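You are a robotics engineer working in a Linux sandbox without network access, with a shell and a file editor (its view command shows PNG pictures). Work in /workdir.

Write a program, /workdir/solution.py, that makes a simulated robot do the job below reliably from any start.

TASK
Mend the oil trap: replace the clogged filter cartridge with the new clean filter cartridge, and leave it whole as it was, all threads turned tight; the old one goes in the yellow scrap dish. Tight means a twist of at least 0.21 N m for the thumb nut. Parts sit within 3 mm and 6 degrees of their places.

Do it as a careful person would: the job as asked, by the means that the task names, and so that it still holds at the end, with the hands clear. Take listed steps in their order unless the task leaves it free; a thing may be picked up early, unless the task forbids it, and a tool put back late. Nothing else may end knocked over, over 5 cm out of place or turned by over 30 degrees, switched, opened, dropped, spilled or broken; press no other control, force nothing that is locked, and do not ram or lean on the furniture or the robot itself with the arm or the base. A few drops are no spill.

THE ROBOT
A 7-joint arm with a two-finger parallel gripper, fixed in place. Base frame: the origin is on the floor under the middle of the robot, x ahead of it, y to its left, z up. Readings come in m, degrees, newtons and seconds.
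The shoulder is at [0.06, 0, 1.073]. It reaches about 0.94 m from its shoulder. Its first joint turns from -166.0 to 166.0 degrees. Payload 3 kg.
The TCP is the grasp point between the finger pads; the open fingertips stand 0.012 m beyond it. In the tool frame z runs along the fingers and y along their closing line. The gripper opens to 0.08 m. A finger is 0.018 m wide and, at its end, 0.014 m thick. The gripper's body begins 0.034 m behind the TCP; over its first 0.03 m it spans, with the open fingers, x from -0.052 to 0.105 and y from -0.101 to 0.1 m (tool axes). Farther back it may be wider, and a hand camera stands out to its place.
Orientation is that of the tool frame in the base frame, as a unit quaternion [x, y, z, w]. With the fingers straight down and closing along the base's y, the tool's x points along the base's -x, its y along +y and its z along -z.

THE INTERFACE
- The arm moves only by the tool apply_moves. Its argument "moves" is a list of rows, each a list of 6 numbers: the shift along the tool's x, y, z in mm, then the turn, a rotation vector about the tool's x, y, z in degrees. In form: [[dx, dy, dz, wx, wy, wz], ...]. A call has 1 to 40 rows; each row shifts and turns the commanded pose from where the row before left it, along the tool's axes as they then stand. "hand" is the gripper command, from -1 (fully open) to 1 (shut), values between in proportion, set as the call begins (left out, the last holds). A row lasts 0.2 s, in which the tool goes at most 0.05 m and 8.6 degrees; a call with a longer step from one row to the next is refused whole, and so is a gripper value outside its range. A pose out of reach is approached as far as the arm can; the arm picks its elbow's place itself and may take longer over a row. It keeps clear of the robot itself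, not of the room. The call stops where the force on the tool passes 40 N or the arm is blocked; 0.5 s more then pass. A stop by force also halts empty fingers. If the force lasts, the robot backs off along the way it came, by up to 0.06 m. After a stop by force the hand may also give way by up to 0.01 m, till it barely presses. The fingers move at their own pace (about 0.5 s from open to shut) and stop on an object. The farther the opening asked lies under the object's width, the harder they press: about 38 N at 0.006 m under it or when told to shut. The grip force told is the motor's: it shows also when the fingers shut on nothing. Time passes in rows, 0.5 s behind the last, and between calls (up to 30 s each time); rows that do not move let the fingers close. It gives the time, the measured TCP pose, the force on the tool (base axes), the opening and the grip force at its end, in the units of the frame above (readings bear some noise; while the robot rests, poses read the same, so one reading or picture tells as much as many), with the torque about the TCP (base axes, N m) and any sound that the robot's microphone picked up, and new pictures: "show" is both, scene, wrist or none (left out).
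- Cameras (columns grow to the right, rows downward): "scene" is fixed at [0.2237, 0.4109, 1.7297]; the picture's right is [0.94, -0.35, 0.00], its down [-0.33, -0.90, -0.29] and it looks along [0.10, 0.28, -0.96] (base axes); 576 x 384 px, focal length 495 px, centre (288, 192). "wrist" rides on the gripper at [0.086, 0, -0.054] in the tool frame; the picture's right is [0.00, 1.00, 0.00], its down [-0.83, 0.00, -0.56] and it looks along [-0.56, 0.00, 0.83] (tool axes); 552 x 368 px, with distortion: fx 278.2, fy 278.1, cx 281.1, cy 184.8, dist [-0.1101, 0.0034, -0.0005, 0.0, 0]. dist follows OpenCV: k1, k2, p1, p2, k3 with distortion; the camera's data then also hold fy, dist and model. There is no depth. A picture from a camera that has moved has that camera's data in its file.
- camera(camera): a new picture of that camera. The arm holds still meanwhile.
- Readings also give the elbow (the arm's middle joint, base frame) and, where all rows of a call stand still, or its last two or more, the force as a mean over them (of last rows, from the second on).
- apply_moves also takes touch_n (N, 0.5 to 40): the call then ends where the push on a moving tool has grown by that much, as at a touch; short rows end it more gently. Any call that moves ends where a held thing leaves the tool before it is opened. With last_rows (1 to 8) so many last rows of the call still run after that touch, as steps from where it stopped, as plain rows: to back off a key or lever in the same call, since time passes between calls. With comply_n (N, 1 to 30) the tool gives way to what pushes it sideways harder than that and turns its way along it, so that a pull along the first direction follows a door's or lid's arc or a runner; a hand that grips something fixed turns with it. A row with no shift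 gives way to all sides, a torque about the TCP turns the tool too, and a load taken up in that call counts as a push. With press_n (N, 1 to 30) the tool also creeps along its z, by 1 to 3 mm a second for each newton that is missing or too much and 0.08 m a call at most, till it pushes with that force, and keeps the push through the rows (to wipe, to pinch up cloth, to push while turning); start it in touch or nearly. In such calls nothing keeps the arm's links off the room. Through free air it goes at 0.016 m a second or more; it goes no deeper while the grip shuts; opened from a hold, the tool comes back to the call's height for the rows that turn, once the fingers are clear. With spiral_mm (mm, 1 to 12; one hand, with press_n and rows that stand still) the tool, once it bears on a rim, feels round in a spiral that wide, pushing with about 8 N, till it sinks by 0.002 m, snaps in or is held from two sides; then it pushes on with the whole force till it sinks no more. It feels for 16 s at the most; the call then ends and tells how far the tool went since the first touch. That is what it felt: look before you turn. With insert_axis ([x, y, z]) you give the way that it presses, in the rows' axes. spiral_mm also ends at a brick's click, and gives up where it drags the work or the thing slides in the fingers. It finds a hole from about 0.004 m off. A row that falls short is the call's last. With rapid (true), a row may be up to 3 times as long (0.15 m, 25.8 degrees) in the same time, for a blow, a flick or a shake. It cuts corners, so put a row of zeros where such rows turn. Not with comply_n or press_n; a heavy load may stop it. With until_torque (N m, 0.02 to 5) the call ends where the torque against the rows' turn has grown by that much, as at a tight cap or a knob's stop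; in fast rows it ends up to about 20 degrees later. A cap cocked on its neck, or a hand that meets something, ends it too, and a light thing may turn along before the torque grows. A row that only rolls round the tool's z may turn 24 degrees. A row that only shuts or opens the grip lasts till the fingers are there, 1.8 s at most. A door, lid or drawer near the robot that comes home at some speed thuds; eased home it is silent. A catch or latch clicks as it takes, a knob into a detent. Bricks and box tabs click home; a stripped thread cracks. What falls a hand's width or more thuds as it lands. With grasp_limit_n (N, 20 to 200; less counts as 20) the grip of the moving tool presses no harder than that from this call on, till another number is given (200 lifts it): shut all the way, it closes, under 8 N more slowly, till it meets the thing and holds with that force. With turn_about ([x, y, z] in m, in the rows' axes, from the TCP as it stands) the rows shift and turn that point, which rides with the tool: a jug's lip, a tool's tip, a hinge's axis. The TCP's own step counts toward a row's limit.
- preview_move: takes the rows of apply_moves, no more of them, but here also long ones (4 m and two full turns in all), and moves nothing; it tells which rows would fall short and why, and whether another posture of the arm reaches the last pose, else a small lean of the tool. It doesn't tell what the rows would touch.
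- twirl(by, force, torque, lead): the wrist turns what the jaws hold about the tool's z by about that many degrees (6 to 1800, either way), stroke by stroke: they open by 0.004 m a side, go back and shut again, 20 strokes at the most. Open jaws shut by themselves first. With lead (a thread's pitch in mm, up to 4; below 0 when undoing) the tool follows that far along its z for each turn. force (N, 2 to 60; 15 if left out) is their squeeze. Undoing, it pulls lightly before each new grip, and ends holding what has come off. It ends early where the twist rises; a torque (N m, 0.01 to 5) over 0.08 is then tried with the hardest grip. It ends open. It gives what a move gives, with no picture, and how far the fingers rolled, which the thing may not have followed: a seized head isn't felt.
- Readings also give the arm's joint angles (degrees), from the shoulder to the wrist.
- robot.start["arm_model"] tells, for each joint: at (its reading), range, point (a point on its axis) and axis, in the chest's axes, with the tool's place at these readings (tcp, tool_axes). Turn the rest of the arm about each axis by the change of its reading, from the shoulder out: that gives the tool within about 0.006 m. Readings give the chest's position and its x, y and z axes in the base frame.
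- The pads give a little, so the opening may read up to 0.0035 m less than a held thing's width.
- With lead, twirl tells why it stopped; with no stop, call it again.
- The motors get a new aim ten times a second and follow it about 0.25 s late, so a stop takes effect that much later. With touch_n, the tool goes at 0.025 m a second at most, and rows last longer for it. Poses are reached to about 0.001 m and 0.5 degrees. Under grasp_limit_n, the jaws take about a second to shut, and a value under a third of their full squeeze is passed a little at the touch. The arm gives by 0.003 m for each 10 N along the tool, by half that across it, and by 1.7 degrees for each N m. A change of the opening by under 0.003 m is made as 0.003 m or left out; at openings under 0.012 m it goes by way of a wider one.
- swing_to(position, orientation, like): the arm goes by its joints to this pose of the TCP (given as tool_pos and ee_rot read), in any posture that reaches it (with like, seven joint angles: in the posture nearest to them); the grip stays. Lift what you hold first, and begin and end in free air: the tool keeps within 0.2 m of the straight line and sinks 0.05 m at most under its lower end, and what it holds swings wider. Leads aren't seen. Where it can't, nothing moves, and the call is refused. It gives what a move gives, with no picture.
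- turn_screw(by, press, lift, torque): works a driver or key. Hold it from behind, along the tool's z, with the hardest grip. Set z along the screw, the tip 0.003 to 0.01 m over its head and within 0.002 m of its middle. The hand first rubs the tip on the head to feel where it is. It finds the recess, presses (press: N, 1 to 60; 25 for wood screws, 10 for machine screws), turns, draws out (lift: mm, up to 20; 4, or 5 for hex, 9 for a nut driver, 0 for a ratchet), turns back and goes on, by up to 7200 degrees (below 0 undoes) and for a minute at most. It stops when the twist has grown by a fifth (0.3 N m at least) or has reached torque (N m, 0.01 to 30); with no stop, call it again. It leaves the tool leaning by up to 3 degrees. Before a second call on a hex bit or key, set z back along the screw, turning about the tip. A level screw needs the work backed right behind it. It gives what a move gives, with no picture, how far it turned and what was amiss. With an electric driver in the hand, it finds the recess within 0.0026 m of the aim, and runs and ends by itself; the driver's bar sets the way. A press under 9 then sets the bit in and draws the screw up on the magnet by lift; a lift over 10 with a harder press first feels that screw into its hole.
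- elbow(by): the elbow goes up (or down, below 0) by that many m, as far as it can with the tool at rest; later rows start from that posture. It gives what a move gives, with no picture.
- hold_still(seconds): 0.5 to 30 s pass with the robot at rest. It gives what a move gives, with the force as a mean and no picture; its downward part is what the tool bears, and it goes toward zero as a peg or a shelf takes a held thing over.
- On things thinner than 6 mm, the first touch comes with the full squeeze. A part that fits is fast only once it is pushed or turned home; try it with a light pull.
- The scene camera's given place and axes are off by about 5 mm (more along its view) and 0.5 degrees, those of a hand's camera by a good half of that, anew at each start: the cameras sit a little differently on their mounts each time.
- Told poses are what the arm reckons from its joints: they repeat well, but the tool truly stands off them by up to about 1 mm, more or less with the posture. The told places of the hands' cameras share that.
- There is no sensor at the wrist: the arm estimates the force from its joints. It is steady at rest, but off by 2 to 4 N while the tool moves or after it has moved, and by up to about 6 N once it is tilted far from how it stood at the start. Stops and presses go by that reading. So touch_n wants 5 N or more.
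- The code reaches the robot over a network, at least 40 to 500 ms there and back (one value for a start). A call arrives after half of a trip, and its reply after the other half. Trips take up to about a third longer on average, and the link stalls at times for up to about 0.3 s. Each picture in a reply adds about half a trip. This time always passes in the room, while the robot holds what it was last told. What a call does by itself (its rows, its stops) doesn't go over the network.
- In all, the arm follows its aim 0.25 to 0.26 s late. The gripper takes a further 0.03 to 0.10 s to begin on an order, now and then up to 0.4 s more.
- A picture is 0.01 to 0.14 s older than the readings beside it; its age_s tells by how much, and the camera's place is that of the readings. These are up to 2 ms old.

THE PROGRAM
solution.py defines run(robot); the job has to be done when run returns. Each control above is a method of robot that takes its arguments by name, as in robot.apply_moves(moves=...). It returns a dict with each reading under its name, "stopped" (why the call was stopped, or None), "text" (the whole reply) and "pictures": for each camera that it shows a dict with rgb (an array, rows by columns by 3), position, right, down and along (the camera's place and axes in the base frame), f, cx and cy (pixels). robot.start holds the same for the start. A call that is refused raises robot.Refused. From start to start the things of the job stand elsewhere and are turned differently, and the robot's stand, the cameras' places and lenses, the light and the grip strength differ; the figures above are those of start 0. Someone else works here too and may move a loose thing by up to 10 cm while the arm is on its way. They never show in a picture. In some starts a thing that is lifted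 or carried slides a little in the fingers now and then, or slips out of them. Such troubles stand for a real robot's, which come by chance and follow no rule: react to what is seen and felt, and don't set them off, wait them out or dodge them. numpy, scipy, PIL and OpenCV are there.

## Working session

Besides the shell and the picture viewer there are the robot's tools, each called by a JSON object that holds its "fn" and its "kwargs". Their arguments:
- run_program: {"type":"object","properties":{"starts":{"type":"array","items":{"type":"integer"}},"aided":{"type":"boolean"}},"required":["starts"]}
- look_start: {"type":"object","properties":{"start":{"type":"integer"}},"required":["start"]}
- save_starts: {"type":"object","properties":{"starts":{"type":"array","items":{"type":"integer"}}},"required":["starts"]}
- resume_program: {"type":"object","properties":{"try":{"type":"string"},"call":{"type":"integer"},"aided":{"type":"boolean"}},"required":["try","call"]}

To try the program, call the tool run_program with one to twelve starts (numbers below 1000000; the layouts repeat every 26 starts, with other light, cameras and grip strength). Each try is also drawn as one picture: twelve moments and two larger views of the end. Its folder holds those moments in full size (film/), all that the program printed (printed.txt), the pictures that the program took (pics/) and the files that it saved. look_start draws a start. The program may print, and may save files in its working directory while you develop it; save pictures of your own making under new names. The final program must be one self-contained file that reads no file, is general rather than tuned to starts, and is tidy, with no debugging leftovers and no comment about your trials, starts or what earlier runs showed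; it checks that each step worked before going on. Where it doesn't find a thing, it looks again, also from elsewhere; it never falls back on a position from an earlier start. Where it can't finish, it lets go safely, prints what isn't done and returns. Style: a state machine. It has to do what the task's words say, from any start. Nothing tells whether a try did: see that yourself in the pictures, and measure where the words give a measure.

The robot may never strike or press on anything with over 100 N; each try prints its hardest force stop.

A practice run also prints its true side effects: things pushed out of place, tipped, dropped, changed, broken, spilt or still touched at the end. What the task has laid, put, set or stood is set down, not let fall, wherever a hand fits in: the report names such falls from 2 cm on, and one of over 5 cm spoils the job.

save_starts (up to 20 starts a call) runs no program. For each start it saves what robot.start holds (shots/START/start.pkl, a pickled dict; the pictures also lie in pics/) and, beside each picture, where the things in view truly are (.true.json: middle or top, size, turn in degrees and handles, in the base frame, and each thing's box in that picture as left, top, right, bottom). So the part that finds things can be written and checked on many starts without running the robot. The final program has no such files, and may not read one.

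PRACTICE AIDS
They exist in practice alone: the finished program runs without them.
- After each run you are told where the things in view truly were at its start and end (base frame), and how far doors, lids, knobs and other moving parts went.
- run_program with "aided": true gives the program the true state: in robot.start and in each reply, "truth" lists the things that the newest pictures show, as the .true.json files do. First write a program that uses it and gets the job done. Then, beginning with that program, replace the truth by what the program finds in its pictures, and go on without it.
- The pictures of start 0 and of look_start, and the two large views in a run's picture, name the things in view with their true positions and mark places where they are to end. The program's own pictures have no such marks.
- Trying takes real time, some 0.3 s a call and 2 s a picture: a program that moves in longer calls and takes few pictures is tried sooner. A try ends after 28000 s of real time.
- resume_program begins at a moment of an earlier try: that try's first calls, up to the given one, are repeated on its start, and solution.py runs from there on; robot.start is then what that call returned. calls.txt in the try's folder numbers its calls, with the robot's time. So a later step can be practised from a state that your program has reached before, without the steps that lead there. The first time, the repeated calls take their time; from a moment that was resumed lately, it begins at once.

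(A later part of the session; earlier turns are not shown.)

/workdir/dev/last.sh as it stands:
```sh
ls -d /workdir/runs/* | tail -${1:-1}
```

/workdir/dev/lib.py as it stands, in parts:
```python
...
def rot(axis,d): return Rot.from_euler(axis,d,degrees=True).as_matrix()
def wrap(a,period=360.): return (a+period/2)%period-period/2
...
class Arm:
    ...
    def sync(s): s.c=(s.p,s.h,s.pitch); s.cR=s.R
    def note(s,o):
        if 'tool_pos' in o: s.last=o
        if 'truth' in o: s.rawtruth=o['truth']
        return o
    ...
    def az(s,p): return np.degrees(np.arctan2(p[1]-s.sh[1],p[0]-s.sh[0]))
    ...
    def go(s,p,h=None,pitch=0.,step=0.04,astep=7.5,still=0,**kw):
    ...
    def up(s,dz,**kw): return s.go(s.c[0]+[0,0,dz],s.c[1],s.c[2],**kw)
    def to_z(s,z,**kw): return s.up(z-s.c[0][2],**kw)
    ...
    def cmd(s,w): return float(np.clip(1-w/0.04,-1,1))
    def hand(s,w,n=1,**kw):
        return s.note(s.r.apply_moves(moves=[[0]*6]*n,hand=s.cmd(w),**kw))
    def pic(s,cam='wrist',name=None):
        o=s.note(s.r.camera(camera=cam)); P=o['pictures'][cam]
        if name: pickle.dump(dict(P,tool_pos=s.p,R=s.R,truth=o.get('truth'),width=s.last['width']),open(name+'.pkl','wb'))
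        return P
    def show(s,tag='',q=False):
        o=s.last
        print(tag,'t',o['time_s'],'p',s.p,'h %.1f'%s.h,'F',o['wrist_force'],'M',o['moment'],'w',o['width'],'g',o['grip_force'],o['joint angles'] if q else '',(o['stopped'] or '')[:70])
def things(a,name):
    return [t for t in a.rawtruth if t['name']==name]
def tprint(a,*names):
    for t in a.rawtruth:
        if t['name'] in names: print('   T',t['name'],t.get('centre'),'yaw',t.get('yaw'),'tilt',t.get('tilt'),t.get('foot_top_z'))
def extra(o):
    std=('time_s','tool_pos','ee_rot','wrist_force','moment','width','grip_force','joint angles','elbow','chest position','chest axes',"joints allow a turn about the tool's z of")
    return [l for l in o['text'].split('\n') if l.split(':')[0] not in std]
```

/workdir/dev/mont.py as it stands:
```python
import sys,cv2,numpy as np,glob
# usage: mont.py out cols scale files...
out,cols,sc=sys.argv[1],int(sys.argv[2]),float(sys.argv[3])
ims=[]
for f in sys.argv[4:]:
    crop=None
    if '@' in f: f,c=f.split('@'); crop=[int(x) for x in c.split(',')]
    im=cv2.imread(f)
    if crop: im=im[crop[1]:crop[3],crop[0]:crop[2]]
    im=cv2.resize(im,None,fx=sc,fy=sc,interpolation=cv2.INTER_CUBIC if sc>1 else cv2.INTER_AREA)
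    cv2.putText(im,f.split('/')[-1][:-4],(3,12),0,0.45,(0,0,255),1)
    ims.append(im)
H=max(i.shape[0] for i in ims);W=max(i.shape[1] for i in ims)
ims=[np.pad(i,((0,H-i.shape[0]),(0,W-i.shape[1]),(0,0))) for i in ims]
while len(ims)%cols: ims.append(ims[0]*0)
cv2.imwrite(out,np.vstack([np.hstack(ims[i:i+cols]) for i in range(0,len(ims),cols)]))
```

```bash
cd /workdir && head -32 $(dev/last.sh)/printed.txt | cut -c1-140
```

```text
grip t 314.3 p [0.4685 0.5734 0.7694] h 88.5 F [0.4, -1.0, -0.6] M [0.24, -0.26, 0.05] w 0.0378 g 21.3  
clean filter cartridge 5,0 t 323.0 p [0.289  0.5563 0.8145] h 38.8 F [0.9, 0.7, 1.8] M [0.05, -0.03, 0.17] w 0.0378 g 20.7  stopped in row 8
   T clean filter cartridge [0.288, 0.556, 0.798] yaw 13.0 tilt 0 [0.773, 0.823]
clean filter cartridge 0,3.5 t 327.6 p [0.2841 0.5607 0.8143] h 38.9 F [0.4, -2.3, 4.7] M [0.04, -0.09, 0.15] w 0.0378 g 21.1  stopped in ro
   T clean filter cartridge [0.284, 0.56, 0.798] yaw 14.0 tilt 0 [0.773, 0.823]
clean filter cartridge -2.5,0 t 332.1 p [0.2816 0.5576 0.814 ] h 38.9 F [0.7, 0.7, 0.9] M [-0.02, 0.02, -0.02] w 0.0378 g 21.0  stopped in r
   T clean filter cartridge [0.281, 0.557, 0.798] yaw 14.0 tilt 1 [0.773, 0.823]
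clean filter cartridge 0,-1.5 t 338.3 p [0.284  0.5561 0.7966] h 38.9 F [2.0, 0.7, 2.0] M [0.05, 0.08, 0.16] w 0.0378 g 20.8  stopped in row
   T clean filter cartridge [0.284, 0.556, 0.78] yaw 14.0 tilt 1 [0.755, 0.806]
clean filter cartridge 0,0 t 345.2 p [0.284  0.5556 0.7968] h 39.4 F [0.7, 0.4, 0.5] M [0.06, -0.13, 0.17] w 0.0378 g 20.9  stopped in row 1
   T clean filter cartridge [0.284, 0.556, 0.781] yaw 15.0 tilt 2 [0.755, 0.806]
press t 347.1 p [0.2845 0.5569 0.796 ] h 39.4 F [-0.7, -3.6, 12.8] M [0.12, -0.43, 0.07] w 0.0378 g 21.5  
   T oil trap base [0.284, 0.557, 0.787] yaw -1.0 tilt 0 [0.728, 0.845]
   T clean filter cartridge [0.285, 0.557, 0.78] yaw 15.0 tilt 0 [0.755, 0.805]
grip t 361.3 p [0.1608 0.4974 0.7849] h 178.9 F [0.6, 0.0, 0.8] M [0.24, -0.21, 0.17] w 0.0567 g 20.6  
trap bowl 5,0 t 372.0 p [0.2892 0.5579 0.8189] h 39.0 F [0.8, -1.5, 0.3] M [0.29, -0.08, 0.01] w 0.0567 g 20.8  stopped in row 6: the force 
   T trap bowl [0.289, 0.557, 0.795] yaw -1.0 tilt 0 [0.762, 0.828]
trap bowl 0,3.5 t 375.7 p [0.2842 0.5605 0.8189] h 39.2 F [0.5, -0.1, 0.7] M [0.14, -0.16, 0.07] w 0.0567 g 20.8  stopped in row 6: the forc
   T trap bowl [0.283, 0.56, 0.795] yaw -1.0 tilt 0 [0.762, 0.828]
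trap bowl -2.5,0 t 379.3 p [0.2812 0.5562 0.8187] h 38.5 F [-1.2, 0.3, 2.2] M [0.03, -0.44, 0.17] w 0.0567 g 20.7  stopped in row 6: the for
   T trap bowl [0.281, 0.556, 0.795] yaw -2.0 tilt 0 [0.762, 0.828]
trap bowl 0,-1.5 t 383.1 p [0.2838 0.5559 0.8188] h 39.2 F [1.1, 0.7, -0.6] M [0.1, -0.02, 0.0] w 0.0567 g 20.4  stopped in row 6: the force
   T trap bowl [0.284, 0.555, 0.795] yaw -1.0 tilt 1 [0.761, 0.828]
trap bowl 0,0 t 387.5 p [0.2845 0.5568 0.812 ] h 39.2 F [1.5, 0.2, 0.7] M [0.0, -0.17, 0.04] w 0.0567 g 20.8  stopped in row 9: the force on
   T trap bowl [0.284, 0.557, 0.788] yaw -1.0 tilt 0 [0.755, 0.821]
   T oil trap base [0.284, 0.557, 0.787] yaw -1.0 tilt 0 [0.728, 0.845]
   T clean filter cartridge [0.285, 0.555, 0.781] yaw 15.0 tilt 5 [0.755, 0.808]
   T trap bowl [0.291, 0.548, 0.856] yaw -1.0 tilt 0 [0.822, 0.889]
Traceback (most recent call last):
```

```bash
cd /workdir
ls runs/011_start3/pics | grep png | tr '\n' ' '; tail -14 runs/011_start3/calls.txt; P=runs/011_start3/pics; python3 dev/mont.py /tmp/z.png 2 1.4 $(ls $P/*wrist.png | tail -4)
```

```text
197_wrist.png 198_wrist.png 199_scene.png 208_wrist.png 211_wrist.png 215_wrist.png 219_wrist.png 223_wrist.png 228_wrist.png 232_wrist.png 234_wrist.png 238_wrist.png 239_scene.png 248_wrist.png 252_wrist.png 256_wrist.png 260_wrist.png 264_wrist.png 268_wrist.png 271_wrist.png 273_scene.png 225 381.3 s apply_moves
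226 383.1 s apply_moves
227 383.1 s camera
228 384.3 s apply_moves
229 385.0 s apply_moves
230 387.5 s apply_moves
231 387.6 s camera
232 388.6 s apply_moves
233 389.6 s apply_moves
234 389.7 s camera
235 389.8 s camera
236 390.8 s apply_moves
237 396.4 s apply_moves
238 397.8 s apply_moves
```

View /tmp/z.png

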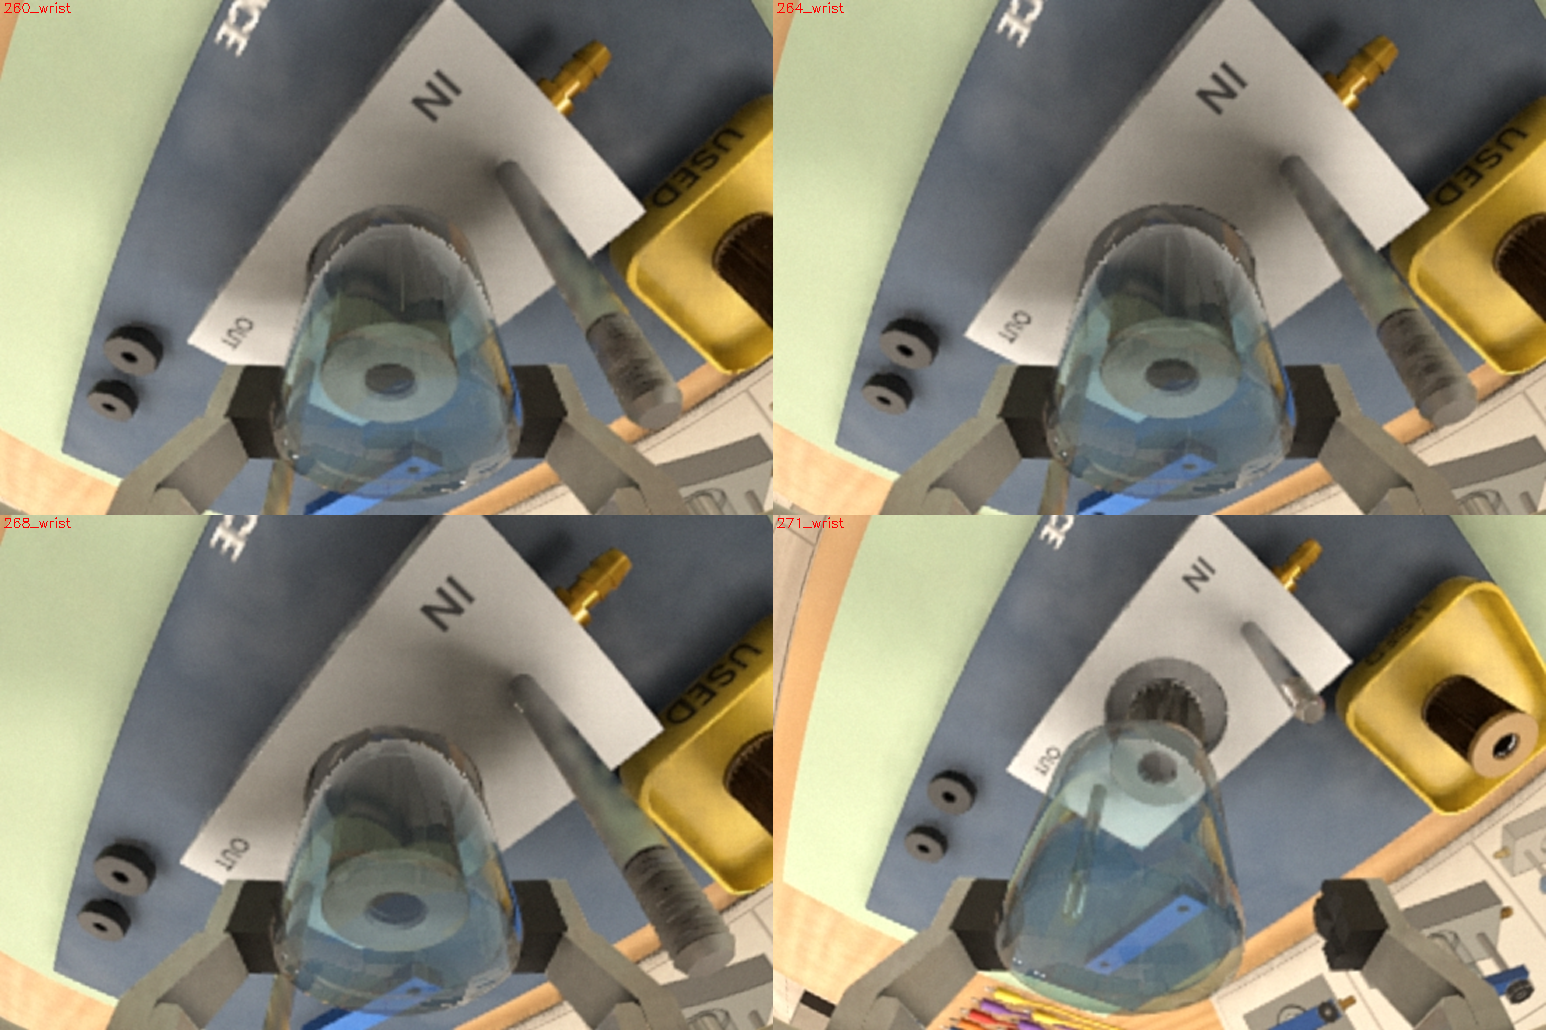

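```bash
cd /workdir && cat > solution.py <<'E'
import sys,time; sys.path.insert(0,'/workdir/dev')
from lib import *
def run(robot):
    a=Arm(robot) if 'tool_pos' in robot.start else None
    a.show('start')
    o=a.hand(0.08); a.show('open'); print(extra(o)); a.pic(); tprint(a,'trap bowl','oil trap base','clean filter cartridge')
    o=a.hand(0.08,n=5); a.show('wait'); a.pic(); tprint(a,'trap bowl','oil trap base','clean filter cartridge')
    for i in range(4):
        a.up(0.004,touch_n=20); a.show('up'); a.pic(); tprint(a,'trap bowl')
E
```

```text
(no output)
```

{"fn": "resume_program", "kwargs": {"try": "runs/011_start3", "call": 230, "aided": true}}

```text
start 3: the program ran to its end; ended at 394 s after 12 calls; force stops 0; side effects: trap bowl is still touched; picture: runs/012_start3/film.png
truly, at the start (base frame, m): oil trap base middle [0.285, 0.557, 0.787], turned -1.0 degrees; clean filter cartridge middle [0.468, 0.573, 0.753], turned 62.0 degrees; trap bowl middle [0.285, 0.557, 0.788], turned -1.0 degrees; clamp bar middle [0.285, 0.557, 0.827], turned -1.0 degrees; thumb nut middle [0.229, 0.558, 0.84], turned -1.0 degrees; thumb nut middle [0.341, 0.556, 0.84], turned -1.0 degrees; clogged filter cartridge middle [0.285, 0.557, 0.78], turned -1.0 degrees; yellow scrap dish top [0.18, 0.689, 0.732], turned 2.0 degrees
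truly, at the end (base frame, m): oil trap base middle [0.284, 0.557, 0.787], turned -1.0 degrees; clean filter cartridge middle [0.285, 0.556, 0.781], turned 14.0 degrees; trap bowl middle [0.29, 0.549, 0.805], turned -1.0 degrees; clamp bar middle [0.47, 0.68, 0.734], turned -1.0 degrees; thumb nut middle [0.42, 0.489, 0.735], turned 82.0 degrees; thumb nut middle [0.479, 0.491, 0.735], turned 98.0 degrees; clogged filter cartridge middle [0.18, 0.69, 0.757], turned 48.0 degrees; yellow scrap dish top [0.18, 0.69, 0.732], turned 2.0 degrees; parts board middle [0.372, 0.615, 0.727], turned 2.0 degrees; scrap dish middle [0.18, 0.69, 0.74], turned 2.0 degrees; oil trap leaflet middle [0.323, 0.915, 0.853], turned 2.0 degrees; purple face towel middle [-0.076, 0.7, 0.743], its own corners [[-0.154, 0.628, 0.728], [0.003, 0.622, 0.739], [-0.005, 0.764, 0.753], [-0.132, 0.716, 0.763]], 29% lying open; white towel dish middle [-0.075, 0.7, 0.74], turned 0.0 degrees; yellow toner plug middle [0.684, 0.642, 0.726], turned -180.0 degrees
start t 387.5 p [0.2845 0.5571 0.812 ] h 39.2 F [0.9, 0.4, 1.8] M [0.04, -0.25, 0.09] w 0.0567 g 20.6  stopped in row 6: the force on the tool changed by as much as was aske
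open t 388.5 p [0.2843 0.5572 0.8118] h 39.2 F [0.1, 0.8, 0.4] M [0.09, -0.23, 0.09] w 0.0797 g 0.0  
['mean force: [0.43, 0.6, 0.58]']
   T oil trap base [0.284, 0.557, 0.787] yaw -1.0 tilt 0 [0.728, 0.845]
   T clean filter cartridge [0.285, 0.556, 0.78] yaw 15.0 tilt 1 [0.755, 0.806]
   T trap bowl [0.287, 0.552, 0.794] yaw -1.0 tilt 12 [0.754, 0.835]
wait t 390.2 p [0.2844 0.5572 0.8119] h 39.2 F [0.0, 0.8, 0.3] M [0.1, -0.23, 0.09] w 0.0797 g 0.0  
   T oil trap base [0.284, 0.557, 0.787] yaw -1.0 tilt 0 [0.728, 0.845]
   T clean filter cartridge [0.285, 0.556, 0.78] yaw 15.0 tilt 1 [0.755, 0.806]
   T trap bowl [0.288, 0.552, 0.794] yaw -1.0 tilt 12 [0.754, 0.835]
up t 391.1 p [0.2842 0.5572 0.8152] h 39.0 F [0.2, 0.1, 0.0] M [0.12, -0.23, -0.06] w 0.0797 g 0.1  
   T trap bowl [0.288, 0.551, 0.797] yaw -1.0 tilt 10 [0.757, 0.836]
up t 392.0 p [0.2844 0.5574 0.8193] h 39.2 F [0.2, 1.6, -0.9] M [-0.02, -0.08, -0.15] w 0.0797 g 0.1  
   T trap bowl [0.288, 0.551, 0.799] yaw -1.0 tilt 8 [0.761, 0.837]
up t 392.9 p [0.284  0.5574 0.8231] h 39.2 F [-0.3, 1.2, -0.9] M [0.15, -0.11, -0.1] w 0.0797 g 0.1  
   T trap bowl [0.289, 0.55, 0.801] yaw -1.0 tilt 4 [0.765, 0.837]
up t 393.9 p [0.2841 0.5573 0.8274] h 39.0 F [-0.1, 0.7, -0.5] M [0.16, -0.14, -0.08] w 0.0797 g 0.0  
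   T trap bowl [0.29, 0.549, 0.805] yaw -1.0 tilt 3 [0.77, 0.841]
```

```bash
cd /workdir && cat > solution.py <<'E'
import sys,time; sys.path.insert(0,'/workdir/dev')
from lib import *
def run(robot):
    a=Arm(robot); a.pic('scene')
    def bowl():
        t=things(a,'trap bowl')[0]; return np.array(t['centre']),t['tilt'],t['yaw']
    b,_,_=bowl()
    a.to_z(0.92); a.go([b[0],b[1],0.92],179,hand=-1); a.to_z(0.83); a.pic()
    n=0
    for f in (25,20):
      for d in (9,14,20):
        for dh in (0,3,6,9,12):
            b,t,y=bowl(); h=y+40+dh
            h=179+wrap(h-179)
            z=0.794-d/1000
            a.go([b[0],b[1],z],h,step=0.01,astep=5)
            a.hand(0,grasp_limit_n=f); w,g=a.last['width'],a.last['grip_force']
            a.up(0.004,grasp_limit_n=f); a.up(-0.009,step=0.002,touch_n=7)
            b0,_,_=bowl(); a.hand(0.068); b1,t,_=bowl()
            stuck=t>2 or np.linalg.norm(b1-b0)>0.002
            print(f,d,dh,w,g,(b1-b0)*1000,t,'STUCK' if stuck else '')
            if stuck:
                for name,fn in (('roll',lambda:(a.go(a.c[0],a.c[1]+15,touch_n=20),a.go(a.c[0],a.c[1]-15,touch_n=20))),('down',lambda:a.up(-0.005,touch_n=15)),('wide',lambda:a.hand(0.08)),('regrip',lambda:(a.hand(0),a.hand(0.068)))):
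                    fn(); b1,t,_=bowl(); print('   ',name,(b1-b0)*1000,t)
                    if t<1 and np.linalg.norm(b1-b0)<0.002: break
                else: return
            a.hand(0.08); a.sync()
E
```

```text
(no output)
```

{"fn": "resume_program", "kwargs": {"try": "runs/010_start3", "call": 163, "aided": true}}

```text
start 3: the program ran to its end; ended at 529 s after 191 calls; force stops 0; side effects: none; picture: runs/013_start3/film.png
truly, at the start (base frame, m): oil trap base middle [0.285, 0.557, 0.787], turned -1.0 degrees; clean filter cartridge middle [0.468, 0.573, 0.753], turned 62.0 degrees; trap bowl middle [0.285, 0.557, 0.788], turned -1.0 degrees; clamp bar middle [0.285, 0.557, 0.827], turned -1.0 degrees; thumb nut middle [0.229, 0.558, 0.84], turned -1.0 degrees; thumb nut middle [0.341, 0.556, 0.84], turned -1.0 degrees; clogged filter cartridge middle [0.285, 0.557, 0.78], turned -1.0 degrees; yellow scrap dish top [0.18, 0.689, 0.732], turned 2.0 degrees
truly, at the end (base frame, m): oil trap base middle [0.284, 0.557, 0.787], turned -1.0 degrees; clean filter cartridge middle [0.468, 0.573, 0.753], turned 63.0 degrees; trap bowl middle [0.16, 0.497, 0.761], turned 151.0 degrees; clamp bar middle [0.47, 0.68, 0.734], turned -1.0 degrees; thumb nut middle [0.42, 0.489, 0.735], turned 82.0 degrees; thumb nut middle [0.479, 0.491, 0.735], turned 98.0 degrees; clogged filter cartridge middle [0.18, 0.69, 0.757], turned 48.0 degrees; scrap dish middle [0.18, 0.69, 0.74], turned 2.0 degrees; parts board middle [0.372, 0.615, 0.727], turned 2.0 degrees; purple face towel middle [-0.076, 0.7, 0.743], its own corners [[-0.154, 0.628, 0.728], [0.003, 0.622, 0.739], [-0.005, 0.764, 0.753], [-0.132, 0.716, 0.763]], 29%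 lying open; white towel dish middle [-0.075, 0.7, 0.74], turned 0.0 degrees; oil trap leaflet middle [0.323, 0.915, 0.853], turned 2.0 degrees
25 9 0 0.0567 21.2 [0. 0. 0.] 0 
25 9 3 0.0562 21.3 [0. 0. 0.] 0 
25 9 6 0.0559 21.6 [0. 0. 0.] 0 
25 9 9 0.0564 21.1 [0. 0. 0.] 0 
25 9 12 0.0575 21.1 [0. 0. 0.] 0 
25 14 0 0.057 21.0 [0. 0. 0.] 0 
25 14 3 0.0564 20.9 [0. 0. 0.] 0 
25 14 6 0.0562 20.9 [0. 0. 0.] 0 
25 14 9 0.0567 20.9 [0. 0. 0.] 0 
25 14 12 0.0575 21.0 [0. 0. 0.] 0 
25 20 0 0.057 20.7 [0. 0. 0.] 0 
25 20 3 0.0564 20.9 [0. 0. 0.] 0 
25 20 6 0.0562 21.4 [0. 0. 0.] 0 
25 20 9 0.0567 21.5 [0. 0. 0.] 0 
25 20 12 0.0572 20.2 [0. 1. 0.] 0 
20 9 0 0.057 17.5 [0. 0. 0.] 0 
20 9 3 0.0564 17.4 [0. 0. 0.] 0 
20 9 6 0.0559 17.5 [ 1. -5.  0.] 1 STUCK
    roll [ 1. -4.  0.] 0
    down [ 1. -4.  0.] 0
    wide [ 1. -4.  0.] 0
    regrip [1. 1. 0.] 0
20 9 9 0.0567 17.7 [0. 0. 0.] 0 
20 9 12 0.0572 16.8 [0. 0. 0.] 0 
20 14 0 0.057 17.6 [0. 0. 0.] 0 
20 14 3 0.0564 17.3 [0. 0. 0.] 0 
20 14 6 0.0562 18.2 [0. 1. 0.] 0 
20 14 9 0.0567 18.0 [0. 0. 0.] 0 
20 14 12 0.0575 17.4 [0. 0. 0.] 0 
20 20 0 0.057 17.6 [1. 0. 0.] 0 
20 20 3 0.0564 17.3 [0. 0. 0.] 0 
20 20 6 0.0562 17.4 [0. 0. 0.] 0 
20 20 9 0.0567 16.8 [0. 0. 0.] 0 
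20 20 12 0.0572 17.1 [0. 0. 0.] 0
```

```bash
cd /workdir
cat > solution.py <<'E'
import sys,time; sys.path.insert(0,'/workdir/dev')
from lib import *
def run(robot):
    a=Arm(robot); t0=time.time()
    a.pic('scene')
    base=things(a,'oil trap base')[0]
    c=np.array(base['centre']); y=base['yaw']; H=y+90
    def pick(name,z,w,h,key=None,**kw):
        a.pic('scene'); ts=[np.array(t['centre']) for t in things(a,name)]; t=min(ts,key=lambda t:t[2])
        a.to_z(0.92); a.go([t[0],t[1],0.92],h,hand=a.cmd(w)); a.to_z(z+0.04); a.to_z(z,step=0.01); a.hand(0,**kw); a.show('grip')
    def probe(name,c,h,ztop,zend,offs):
        for dx,dy in offs:
            a.go([c[0]+dx/1000,c[1]+dy/1000,ztop],h,step=0.01)
            a.to_z(zend,step=0.002,touch_n=7); a.show(f'{name} {dx},{dy}'); tprint(a,name)
            if (dx,dy)!=offs[-1]: a.to_z(ztop,step=0.005)
    pick('clean filter cartridge',0.766,0.06,H,grasp_limit_n=25)
    a.to_z(0.91); a.go([c[0],c[1],0.91],y+40); a.to_z(0.83); a.pic(name='newover')
    probe('clean filter cartridge',c,y+40,0.82,0.787,[(0,0)])
    a.hand(0.05); a.to_z(0.87); a.pic(name='newin')
    pick('trap bowl',0.777,0.08,H+90)
    a.to_z(0.92); a.go([c[0],c[1],0.92],y+40); a.to_z(0.868); a.pic(name='bowlover')
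    probe('trap bowl',c,y+40,0.818,0.797,[(0,0)])
    a.hand(0.07); a.to_z(0.88); a.pic(); tprint(a,'trap bowl','clean filter cartridge','oil trap base')
    c=np.array(things(a,'oil trap base')[0]['centre'])
    pick('clamp bar',0.7415,0.05,y+180,grasp_limit_n=40)
    a.to_z(0.9); a.go([c[0],c[1],0.9],y+180); a.to_z(0.865); a.pic(name='barover')
    probe('clamp bar',c,y+180,0.863,0.829,[(4,0),(0,3),(-2,0),(0,-2),(0,0)])
    a.hand(0.04); a.to_z(0.88); a.pic(); tprint(a,'trap bowl','clamp bar','oil trap base')
    b=things(a,'oil trap base')[0]; c=np.array(b['centre']); u=rot('z',b['yaw'])[:,0]
    n=c-0.056*u; h=a.az(n)+165
    pick('thumb nut',0.7415,0.05,H+90)
    a.to_z(0.9); a.go([n[0],n[1],0.9],h); a.to_z(0.865); a.pic(name='nutover')
    probe('thumb nut',n,h,0.863,0.845,[(4,0),(0,3),(-2,0),(0,-1.5),(0,0)])
    print(time.time()-t0)
E
```

```text
(no output)
```

{"fn": "resume_program", "kwargs": {"try": "runs/010_start3", "call": 163, "aided": true}}

```text
start 3: the program ran to its end; ended at 419 s after 88 calls; force stops 0; side effects: trap nut0 is still touched; picture: runs/014_start3/film.png
truly, at the start (base frame, m): oil trap base middle [0.285, 0.557, 0.787], turned -1.0 degrees; clean filter cartridge middle [0.468, 0.573, 0.753], turned 62.0 degrees; trap bowl middle [0.285, 0.557, 0.788], turned -1.0 degrees; clamp bar middle [0.285, 0.557, 0.827], turned -1.0 degrees; thumb nut middle [0.229, 0.558, 0.84], turned -1.0 degrees; thumb nut middle [0.341, 0.556, 0.84], turned -1.0 degrees; clogged filter cartridge middle [0.285, 0.557, 0.78], turned -1.0 degrees; yellow scrap dish top [0.18, 0.689, 0.732], turned 2.0 degrees
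truly, at the end (base frame, m): oil trap base middle [0.284, 0.556, 0.787], turned -1.0 degrees; clean filter cartridge middle [0.284, 0.556, 0.792], turned 14.0 degrees; trap bowl middle [0.284, 0.556, 0.788], turned -2.0 degrees; clamp bar middle [0.284, 0.557, 0.827], turned -1.0 degrees; thumb nut middle [0.228, 0.557, 0.848], turned 136.0 degrees; thumb nut middle [0.479, 0.491, 0.735], turned 98.0 degrees; clogged filter cartridge middle [0.18, 0.69, 0.757], turned 48.0 degrees; yellow scrap dish top [0.18, 0.69, 0.732], turned 2.0 degrees; scrap dish middle [0.18, 0.69, 0.74], turned 2.0 degrees; parts board middle [0.372, 0.615, 0.727], turned 2.0 degrees; purple face towel middle [-0.076, 0.7, 0.743], its own corners [[-0.154, 0.628, 0.728], [0.003, 0.622, 0.739], [-0.005, 0.764, 0.753], [-0.132, 0.716, 0.763]], 29% lying open; white towel dish middle [-0.075, 0.7, 0.74], turned 0.0 degrees; oil trap leaflet middle [0.323, 0.915, 0.853], turned 2.0 degrees
   T clamp bar [0.284, 0.557, 0.848] yaw -1.0 tilt 1 [0.841, 0.856]
clamp bar 0,-2 t 380.2 p [0.2833 0.5564 0.8353] h 179.4 F [1.7, 1.0, 1.2] M [0.04, -0.12, 0.18] w 0.0251 g 35.4  stopped in row 18: the force on the tool changed by as much as was ask
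   T clamp bar [0.284, 0.556, 0.827] yaw -1.0 tilt 0 [0.821, 0.834]
clamp bar 0,0 t 387.7 p [0.284  0.5572 0.8356] h 178.9 F [1.5, -1.0, 1.2] M [0.12, -0.07, 0.05] w 0.0251 g 34.8  stopped in row 18: the force on the tool changed by as much as was ask
   T clamp bar [0.285, 0.557, 0.827] yaw -1.0 tilt 1 [0.82, 0.834]
   T oil trap base [0.284, 0.556, 0.787] yaw -1.0 tilt 0 [0.728, 0.845]
   T trap bowl [0.284, 0.556, 0.788] yaw -2.0 tilt 0 [0.755, 0.821]
   T clamp bar [0.285, 0.557, 0.827] yaw -1.0 tilt 0 [0.821, 0.833]
grip t 398.1 p [0.4201 0.4889 0.7422] h 179.0 F [0.3, 1.1, 1.1] M [0.1, -0.17, 0.17] w 0.0281 g 34.9  
thumb nut 4,0 t 406.2 p [0.2318 0.5569 0.8594] h 238.4 F [0.0, 0.1, 0.1] M [0.16, -0.09, 0.19] w 0.0281 g 35.0  stopped in row 5: the force on the tool changed by as much as was aske
   T thumb nut [0.232, 0.557, 0.853] yaw 142.0 tilt 0 [0.845, 0.86]
   T thumb nut [0.479, 0.491, 0.735] yaw 98.0 tilt 0 [0.728, 0.743]
thumb nut 0,3 t 409.4 p [0.2287 0.5599 0.8595] h 237.9 F [0.3, -0.1, 1.0] M [0.27, -0.24, 0.08] w 0.0281 g 35.0  stopped in row 5: the force on the tool changed by as much as was aske
   T thumb nut [0.229, 0.56, 0.853] yaw 141.0 tilt 0 [0.845, 0.86]
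   T thumb nut [0.479, 0.491, 0.735] yaw 98.0 tilt 0 [0.728, 0.743]
thumb nut -2,0 t 412.5 p [0.2255 0.5575 0.8592] h 238.4 F [0.6, -0.1, 1.7] M [0.11, -0.09, 0.13] w 0.0278 g 34.3  stopped in row 5: the force on the tool changed by as much as was aske
   T thumb nut [0.225, 0.558, 0.853] yaw 138.0 tilt 0 [0.845, 0.86]
   T thumb nut [0.479, 0.491, 0.735] yaw 98.0 tilt 0 [0.728, 0.743]
thumb nut 0,-1.5 t 415.7 p [0.2279 0.5554 0.8593] h 238.4 F [0.9, -0.2, 0.2] M [0.03, -0.2, 0.11] w 0.0278 g 33.9  stopped in row 5: the force on the tool changed by as much as was aske
   T thumb nut [0.228, 0.555, 0.853] yaw 138.0 tilt 0 [0.845, 0.86]
   T thumb nut [0.479, 0.491, 0.735] yaw 98.0 tilt 0 [0.728, 0.743]
thumb nut 0,0 t 419.3 p [0.228  0.5565 0.8546] h 237.9 F [0.3, 0.1, 1.2] M [0.17, -0.08, 0.2] w 0.0275 g 33.4  stopped in row 7: the force on the tool changed by as much as was aske
   T thumb nut [0.228, 0.557, 0.848] yaw 136.0 tilt 0 [0.84, 0.855]
   T thumb nut [0.479, 0.491, 0.735] yaw 98.0 tilt 0 [0.728, 0.743]
130.54575848579407
```

```bash
cd /workdir && head -27 $(dev/last.sh)/printed.txt | cut -c1-125; tail -1 $(dev/last.sh)/calls.txt
```

```text
grip t 314.2 p [0.4675 0.5734 0.7662] h 88.5 F [0.1, -1.2, 1.2] M [0.34, -0.29, -0.01] w 0.0378 g 20.5  
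clean filter cartridge 0,0 t 323.0 p [0.2845 0.5571 0.8075] h 38.5 F [0.3, -0.6, -1.2] M [0.17, -0.22, 0.08] w 0.0378 g 21.6 
   T clean filter cartridge [0.284, 0.557, 0.794] yaw 13.0 tilt 0 [0.769, 0.82]
grip t 336.8 p [0.1619 0.4974 0.7766] h 179.0 F [0.1, 0.4, 1.4] M [0.11, -0.11, 0.18] w 0.057 g 20.4  
trap bowl 0,0 t 347.7 p [0.2847 0.5576 0.8093] h 39.2 F [-0.3, -1.4, 0.5] M [0.34, -0.15, 0.17] w 0.057 g 20.6  stopped in ro
   T trap bowl [0.285, 0.558, 0.795] yaw -1.0 tilt 0 [0.761, 0.828]
   T oil trap base [0.284, 0.557, 0.787] yaw -1.0 tilt 0 [0.728, 0.845]
   T clean filter cartridge [0.283, 0.556, 0.794] yaw 13.0 tilt 3 [0.768, 0.82]
   T trap bowl [0.283, 0.555, 0.79] yaw -2.0 tilt 3 [0.755, 0.825]
grip t 360.9 p [0.4697 0.6792 0.7423] h 178.9 F [0.5, 0.1, 1.3] M [0.25, -0.1, -0.02] w 0.0251 g 34.5  
clamp bar 4,0 t 367.8 p [0.2875 0.5574 0.8596] h 178.9 F [-0.2, -0.7, 2.9] M [0.15, -0.49, 0.07] w 0.0251 g 35.3  stopped in 
   T clamp bar [0.288, 0.557, 0.851] yaw -1.0 tilt 0 [0.845, 0.857]
clamp bar 0,3 t 370.8 p [0.2841 0.5592 0.8593] h 178.9 F [0.1, 0.1, 1.7] M [0.23, -0.23, -0.01] w 0.0251 g 35.3  stopped in r
   T clamp bar [0.285, 0.559, 0.851] yaw -1.0 tilt 0 [0.845, 0.857]
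clamp bar -2,0 t 374.2 p [0.2827 0.5577 0.8567] h 178.9 F [3.5, -3.9, 2.8] M [0.14, -0.54, -0.03] w 0.0251 g 34.5  stopped in
   T clamp bar [0.284, 0.557, 0.848] yaw -1.0 tilt 1 [0.841, 0.856]
clamp bar 0,-2 t 380.2 p [0.2833 0.5564 0.8353] h 179.4 F [1.7, 1.0, 1.2] M [0.04, -0.12, 0.18] w 0.0251 g 35.4  stopped in r
   T clamp bar [0.284, 0.556, 0.827] yaw -1.0 tilt 0 [0.821, 0.834]
clamp bar 0,0 t 387.7 p [0.284  0.5572 0.8356] h 178.9 F [1.5, -1.0, 1.2] M [0.12, -0.07, 0.05] w 0.0251 g 34.8  stopped in r
   T clamp bar [0.285, 0.557, 0.827] yaw -1.0 tilt 1 [0.82, 0.834]
   T oil trap base [0.284, 0.556, 0.787] yaw -1.0 tilt 0 [0.728, 0.845]
   T trap bowl [0.284, 0.556, 0.788] yaw -2.0 tilt 0 [0.755, 0.821]
   T clamp bar [0.285, 0.557, 0.827] yaw -1.0 tilt 0 [0.821, 0.833]
grip t 398.1 p [0.4201 0.4889 0.7422] h 179.0 F [0.3, 1.1, 1.1] M [0.1, -0.17, 0.17] w 0.0281 g 34.9  
thumb nut 4,0 t 406.2 p [0.2318 0.5569 0.8594] h 238.4 F [0.0, 0.1, 0.1] M [0.16, -0.09, 0.19] w 0.0281 g 35.0  stopped in ro
   T thumb nut [0.232, 0.557, 0.853] yaw 142.0 tilt 0 [0.845, 0.86]
   T thumb nut [0.479, 0.491, 0.735] yaw 98.0 tilt 0 [0.728, 0.743]
251 419.3 s apply_moves
```

```bash
cd /workdir
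python3 - <<'E'
s=open('dev/lib.py').read()
s=s.replace("        if 'tool_pos' in o: s.last=o\n","        if 'tool_pos' in o: s.last=o; open('log.txt','a').write(o['text'].replace('\\n',' | ')+'\\n')\n")
open('dev/lib.py','w').write(s)
E
cat > solution.py <<'E'
import sys,time; sys.path.insert(0,'/workdir/dev')
from lib import *
def run(robot):
    a=Arm(robot); t0=time.time(); a.pic()
    def nut():
        t=max(things(a,'thumb nut'),key=lambda t:t['centre'][2]); b=things(a,'oil trap base')[0]
        print('    nut',t['centre'],t['yaw'],t['tilt'],t['foot_top_z'],'base',b['centre'],b['yaw'])
    p=a.p.copy(); az=a.az(p); z=p[2]
    nut()
    for i in range(14):
        z-=1.25e-3*240/360
        kw=dict(until_torque=0.12) if i>=6 else dict(grasp_limit_n=200)
        if i==0: kw=dict(press_n=5)
        o=a.go([p[0],p[1],z],az-75,astep=24.01 if i<6 else 10,hand=a.cmd(0.02),**kw); a.show(f'turn{i}'); nut()
        if o['stopped']: print(o['stopped']); break
        a.go([p[0],p[1],z],az+165,astep=24.01,hand=a.cmd(0.037)); 
        if i==0: a.show('back'); nut()
    a.hand(0.037); a.show('open'); nut()
    a.go([p[0],p[1],z],az+165,astep=24.01,hand=a.cmd(0.037)); a.hand(0.037,n=3); a.show('ref')
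    a.hand(0.0,n=3); a.show('shut'); nut()
    for i in range(22):
        o=a.go(a.c[0],a.c[1]-3,still=3,grasp_limit_n=200); print(o['moment'],'h %.1f'%a.h,[l for l in extra(o) if 'mean' not in l],end=''); nut()
    print(time.time()-t0)
E
```

```text
(no output)
```

{"fn": "resume_program", "kwargs": {"try": "runs/014_start3", "call": 251, "aided": true}}

```text
start 3: the program ran to its end; ended at 495 s after 41 calls; force stops 0; side effects: trap nut0 is still touched; picture: runs/015_start3/film.png
truly, at the start (base frame, m): oil trap base middle [0.285, 0.557, 0.787], turned -1.0 degrees; clean filter cartridge middle [0.468, 0.573, 0.753], turned 62.0 degrees; trap bowl middle [0.285, 0.557, 0.788], turned -1.0 degrees; clamp bar middle [0.285, 0.557, 0.827], turned -1.0 degrees; thumb nut middle [0.229, 0.558, 0.84], turned -1.0 degrees; thumb nut middle [0.341, 0.556, 0.84], turned -1.0 degrees; clogged filter cartridge middle [0.285, 0.557, 0.78], turned -1.0 degrees; yellow scrap dish top [0.18, 0.689, 0.732], turned 2.0 degrees
truly, at the end (base frame, m): oil trap base middle [0.28, 0.555, 0.787], turned 0.0 degrees; clean filter cartridge middle [0.28, 0.555, 0.792], turned 15.0 degrees; trap bowl middle [0.28, 0.555, 0.788], turned 0.0 degrees; clamp bar middle [0.281, 0.555, 0.827], turned 0.0 degrees; thumb nut middle [0.224, 0.556, 0.843], turned 16.0 degrees; thumb nut middle [0.479, 0.491, 0.735], turned 97.0 degrees; clogged filter cartridge middle [0.18, 0.691, 0.757], turned 48.0 degrees; yellow scrap dish top [0.18, 0.69, 0.732], turned 2.0 degrees; scrap dish middle [0.18, 0.69, 0.74], turned 2.0 degrees; parts board middle [0.372, 0.615, 0.727], turned 2.0 degrees; purple face towel middle [-0.076, 0.7, 0.743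], its own corners [[-0.154, 0.628, 0.728], [0.003, 0.622, 0.739], [-0.005, 0.764, 0.753], [-0.132, 0.716, 0.763]], 29% lying open; white towel dish middle [-0.075, 0.7, 0.74], turned 0.0 degrees; oil trap leaflet middle [0.323, 0.915, 0.853], turned 2.0 degrees
, 0.85] base [0.28, 0.554, 0.787] 1.0
[0.12, -0.11, 0.16] h 235.3 []    nut [0.224, 0.554, 0.843] 79.0 0 [0.835, 0.85] base [0.28, 0.554, 0.787] 1.0
[0.08, -0.08, 0.12] h 232.3 []    nut [0.224, 0.554, 0.843] 76.0 0 [0.835, 0.85] base [0.28, 0.554, 0.787] 1.0
[0.06, -0.12, 0.1] h 229.3 []    nut [0.224, 0.554, 0.843] 73.0 0 [0.835, 0.85] base [0.28, 0.554, 0.787] 1.0
[0.23, -0.23, 0.09] h 226.5 []    nut [0.224, 0.554, 0.843] 70.0 0 [0.835, 0.85] base [0.28, 0.554, 0.787] 1.0
[0.12, -0.03, 0.09] h 223.3 []    nut [0.224, 0.554, 0.843] 67.0 0 [0.835, 0.85] base [0.28, 0.554, 0.787] 1.0
[0.24, -0.07, 0.16] h 220.6 []    nut [0.224, 0.554, 0.843] 64.0 0 [0.835, 0.85] base [0.28, 0.554, 0.787] 1.0
[0.26, -0.15, 0.05] h 217.3 []    nut [0.224, 0.554, 0.843] 61.0 0 [0.835, 0.85] base [0.28, 0.554, 0.787] 1.0
[0.28, -0.07, 0.01] h 214.7 []    nut [0.224, 0.554, 0.843] 58.0 0 [0.835, 0.85] base [0.28, 0.554, 0.787] 1.0
[0.23, -0.04, 0.09] h 211.6 []    nut [0.224, 0.554, 0.843] 55.0 0 [0.835, 0.85] base [0.28, 0.554, 0.787] 1.0
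[0.09, -0.08, 0.03] h 208.7 []    nut [0.224, 0.554, 0.843] 52.0 0 [0.835, 0.85] base [0.28, 0.554, 0.787] 1.0
[0.08, -0.09, 0.1] h 205.5 []    nut [0.224, 0.554, 0.843] 49.0 0 [0.835, 0.85] base [0.28, 0.554, 0.787] 1.0
[0.05, -0.06, 0.11] h 202.4 []    nut [0.224, 0.554, 0.843] 46.0 0 [0.835, 0.85] base [0.28, 0.554, 0.787] 1.0
[-0.1, -0.03, 0.08] h 199.3 []    nut [0.224, 0.554, 0.843] 43.0 0 [0.835, 0.85] base [0.28, 0.554, 0.787] 1.0
[-0.09, -0.11, 0.04] h 196.4 []    nut [0.224, 0.554, 0.843] 40.0 0 [0.835, 0.85] base [0.28, 0.555, 0.787] 1.0
[0.2, -0.17, 0.04] h 193.6 []    nut [0.224, 0.554, 0.843] 37.0 0 [0.835, 0.85] base [0.28, 0.555, 0.787] 1.0
[0.12, -0.21, 0.07] h 190.3 []    nut [0.224, 0.554, 0.843] 34.0 0 [0.835, 0.85] base [0.28, 0.555, 0.787] 1.0
[0.14, -0.11, 0.07] h 187.5 []    nut [0.224, 0.555, 0.843] 31.0 0 [0.835, 0.85] base [0.28, 0.555, 0.787] 1.0
[-0.02, -0.24, 0.08] h 184.6 []    nut [0.224, 0.555, 0.843] 28.0 1 [0.835, 0.851] base [0.28, 0.555, 0.787] 1.0
[0.02, -0.06, 0.03] h 181.5 []    nut [0.224, 0.555, 0.843] 25.0 0 [0.835, 0.851] base [0.28, 0.555, 0.787] 1.0
[-0.07, 0.03, 0.09] h 178.4 []    nut [0.224, 0.555, 0.843] 22.0 0 [0.835, 0.85] base [0.28, 0.555, 0.787] 0.0
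[-0.12, 0.03, 0.1] h 175.4 []    nut [0.224, 0.555, 0.843] 19.0 0 [0.835, 0.85] base [0.28, 0.555, 0.787] 0.0
[0.07, -0.12, 0.04] h 172.3 []    nut [0.224, 0.556, 0.843] 16.0 1 [0.835, 0.851] base [0.28, 0.555, 0.787] 0.0
130.44738912582397
```

```bash
cd /workdir && head -30 $(dev/last.sh)/printed.txt | cut -c1-175; tail -1 $(dev/last.sh)/calls.txt
```

```text
    nut [0.229, 0.557, 0.852] 139.0 2 [0.844, 0.86] base [0.284, 0.555, 0.787] 0.0
turn0 t 421.6 p [0.2276 0.5567 0.8535] h -2.2 F [-4.1, -3.8, 3.2] M [0.23, -0.18, 0.13] w 0.0273 g 32.6  
    nut [0.228, 0.557, 0.847] -106.0 0 [0.84, 0.855] base [0.284, 0.556, 0.787] -1.0
back t 425.5 p [0.2279 0.5568 0.858 ] h 238.4 F [0.3, 0.5, -1.1] M [0.12, -0.09, 0.12] w 0.0375 g 0.0  
    nut [0.228, 0.557, 0.847] -106.0 0 [0.84, 0.855] base [0.284, 0.556, 0.787] -1.0
turn1 t 428.5 p [0.2281 0.5567 0.8571] h -1.7 F [0.4, -0.1, 0.1] M [0.14, -0.1, 0.08] w 0.0262 g 32.3  
    nut [0.228, 0.557, 0.846] 19.0 0 [0.839, 0.854] base [0.284, 0.556, 0.787] -1.0
turn2 t 434.4 p [0.2268 0.5569 0.8559] h -1.9 F [-3.7, -1.6, -0.3] M [0.21, -0.13, -0.06] w 0.0278 g 34.8  
    nut [0.227, 0.557, 0.846] 139.0 0 [0.838, 0.853] base [0.283, 0.556, 0.787] -1.0
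turn3 t 440.9 p [0.226  0.5571 0.8554] h -1.9 F [-6.3, -0.9, 0.5] M [0.23, -0.17, 0.04] w 0.0273 g 34.7  
    nut [0.227, 0.557, 0.845] -105.0 0 [0.837, 0.852] base [0.283, 0.556, 0.787] -1.0
turn4 t 447.8 p [0.2249 0.5578 0.854 ] h -1.8 F [-9.0, -1.5, 1.9] M [0.37, 0.04, 0.01] w 0.0262 g 32.3  
    nut [0.226, 0.558, 0.844] 20.0 0 [0.836, 0.851] base [0.282, 0.557, 0.787] -1.0
turn5 t 454.6 p [0.2259 0.557  0.8529] h -1.3 F [-5.6, -0.6, 1.0] M [0.21, -0.41, 0.03] w 0.0281 g 34.8  
    nut [0.226, 0.557, 0.843] 139.0 0 [0.835, 0.851] base [0.282, 0.556, 0.787] -1.0
turn6 t 460.0 p [0.2278 0.5557 0.8528] h 195.4 F [-1.5, 0.0, 1.1] M [0.17, -0.28, 0.08] w 0.0267 g 33.9  stopped in row 6: the torque grew by the amount asked; the commanded p
    nut [0.225, 0.555, 0.843] 88.0 0 [0.835, 0.85] base [0.281, 0.555, 0.787] 0.0
stopped in row 6: the torque grew by the amount asked; the commanded pose is now the measured one
open t 461.0 p [0.2279 0.5558 0.8528] h 195.4 F [-0.4, 0.2, 1.1] M [0.18, -0.28, 0.07] w 0.0367 g 0.0  
    nut [0.225, 0.555, 0.843] 88.0 0 [0.835, 0.85] base [0.281, 0.555, 0.787] 0.0
ref t 463.4 p [0.2284 0.5573 0.8525] h 238.3 F [0.4, 0.8, -1.3] M [-0.13, -0.06, 0.07] w 0.0367 g 0.1  
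shut t 464.8 p [0.2271 0.5579 0.8528] h 238.4 F [-1.7, 1.8, -0.4] M [0.04, -0.09, 0.14] w 0.0262 g 34.6  
    nut [0.224, 0.554, 0.843] 82.0 0 [0.835, 0.85] base [0.28, 0.554, 0.787] 1.0
[0.12, -0.11, 0.16] h 235.3 []    nut [0.224, 0.554, 0.843] 79.0 0 [0.835, 0.85] base [0.28, 0.554, 0.787] 1.0
[0.08, -0.08, 0.12] h 232.3 []    nut [0.224, 0.554, 0.843] 76.0 0 [0.835, 0.85] base [0.28, 0.554, 0.787] 1.0
[0.06, -0.12, 0.1] h 229.3 []    nut [0.224, 0.554, 0.843] 73.0 0 [0.835, 0.85] base [0.28, 0.554, 0.787] 1.0
[0.23, -0.23, 0.09] h 226.5 []    nut [0.224, 0.554, 0.843] 70.0 0 [0.835, 0.85] base [0.28, 0.554, 0.787] 1.0
[0.12, -0.03, 0.09] h 223.3 []    nut [0.224, 0.554, 0.843] 67.0 0 [0.835, 0.85] base [0.28, 0.554, 0.787] 1.0
[0.24, -0.07, 0.16] h 220.6 []    nut [0.224, 0.554, 0.843] 64.0 0 [0.835, 0.85] base [0.28, 0.554, 0.787] 1.0
[0.26, -0.15, 0.05] h 217.3 []    nut [0.224, 0.554, 0.843] 61.0 0 [0.835, 0.85] base [0.28, 0.554, 0.787] 1.0
292 495.2 s apply_moves
```

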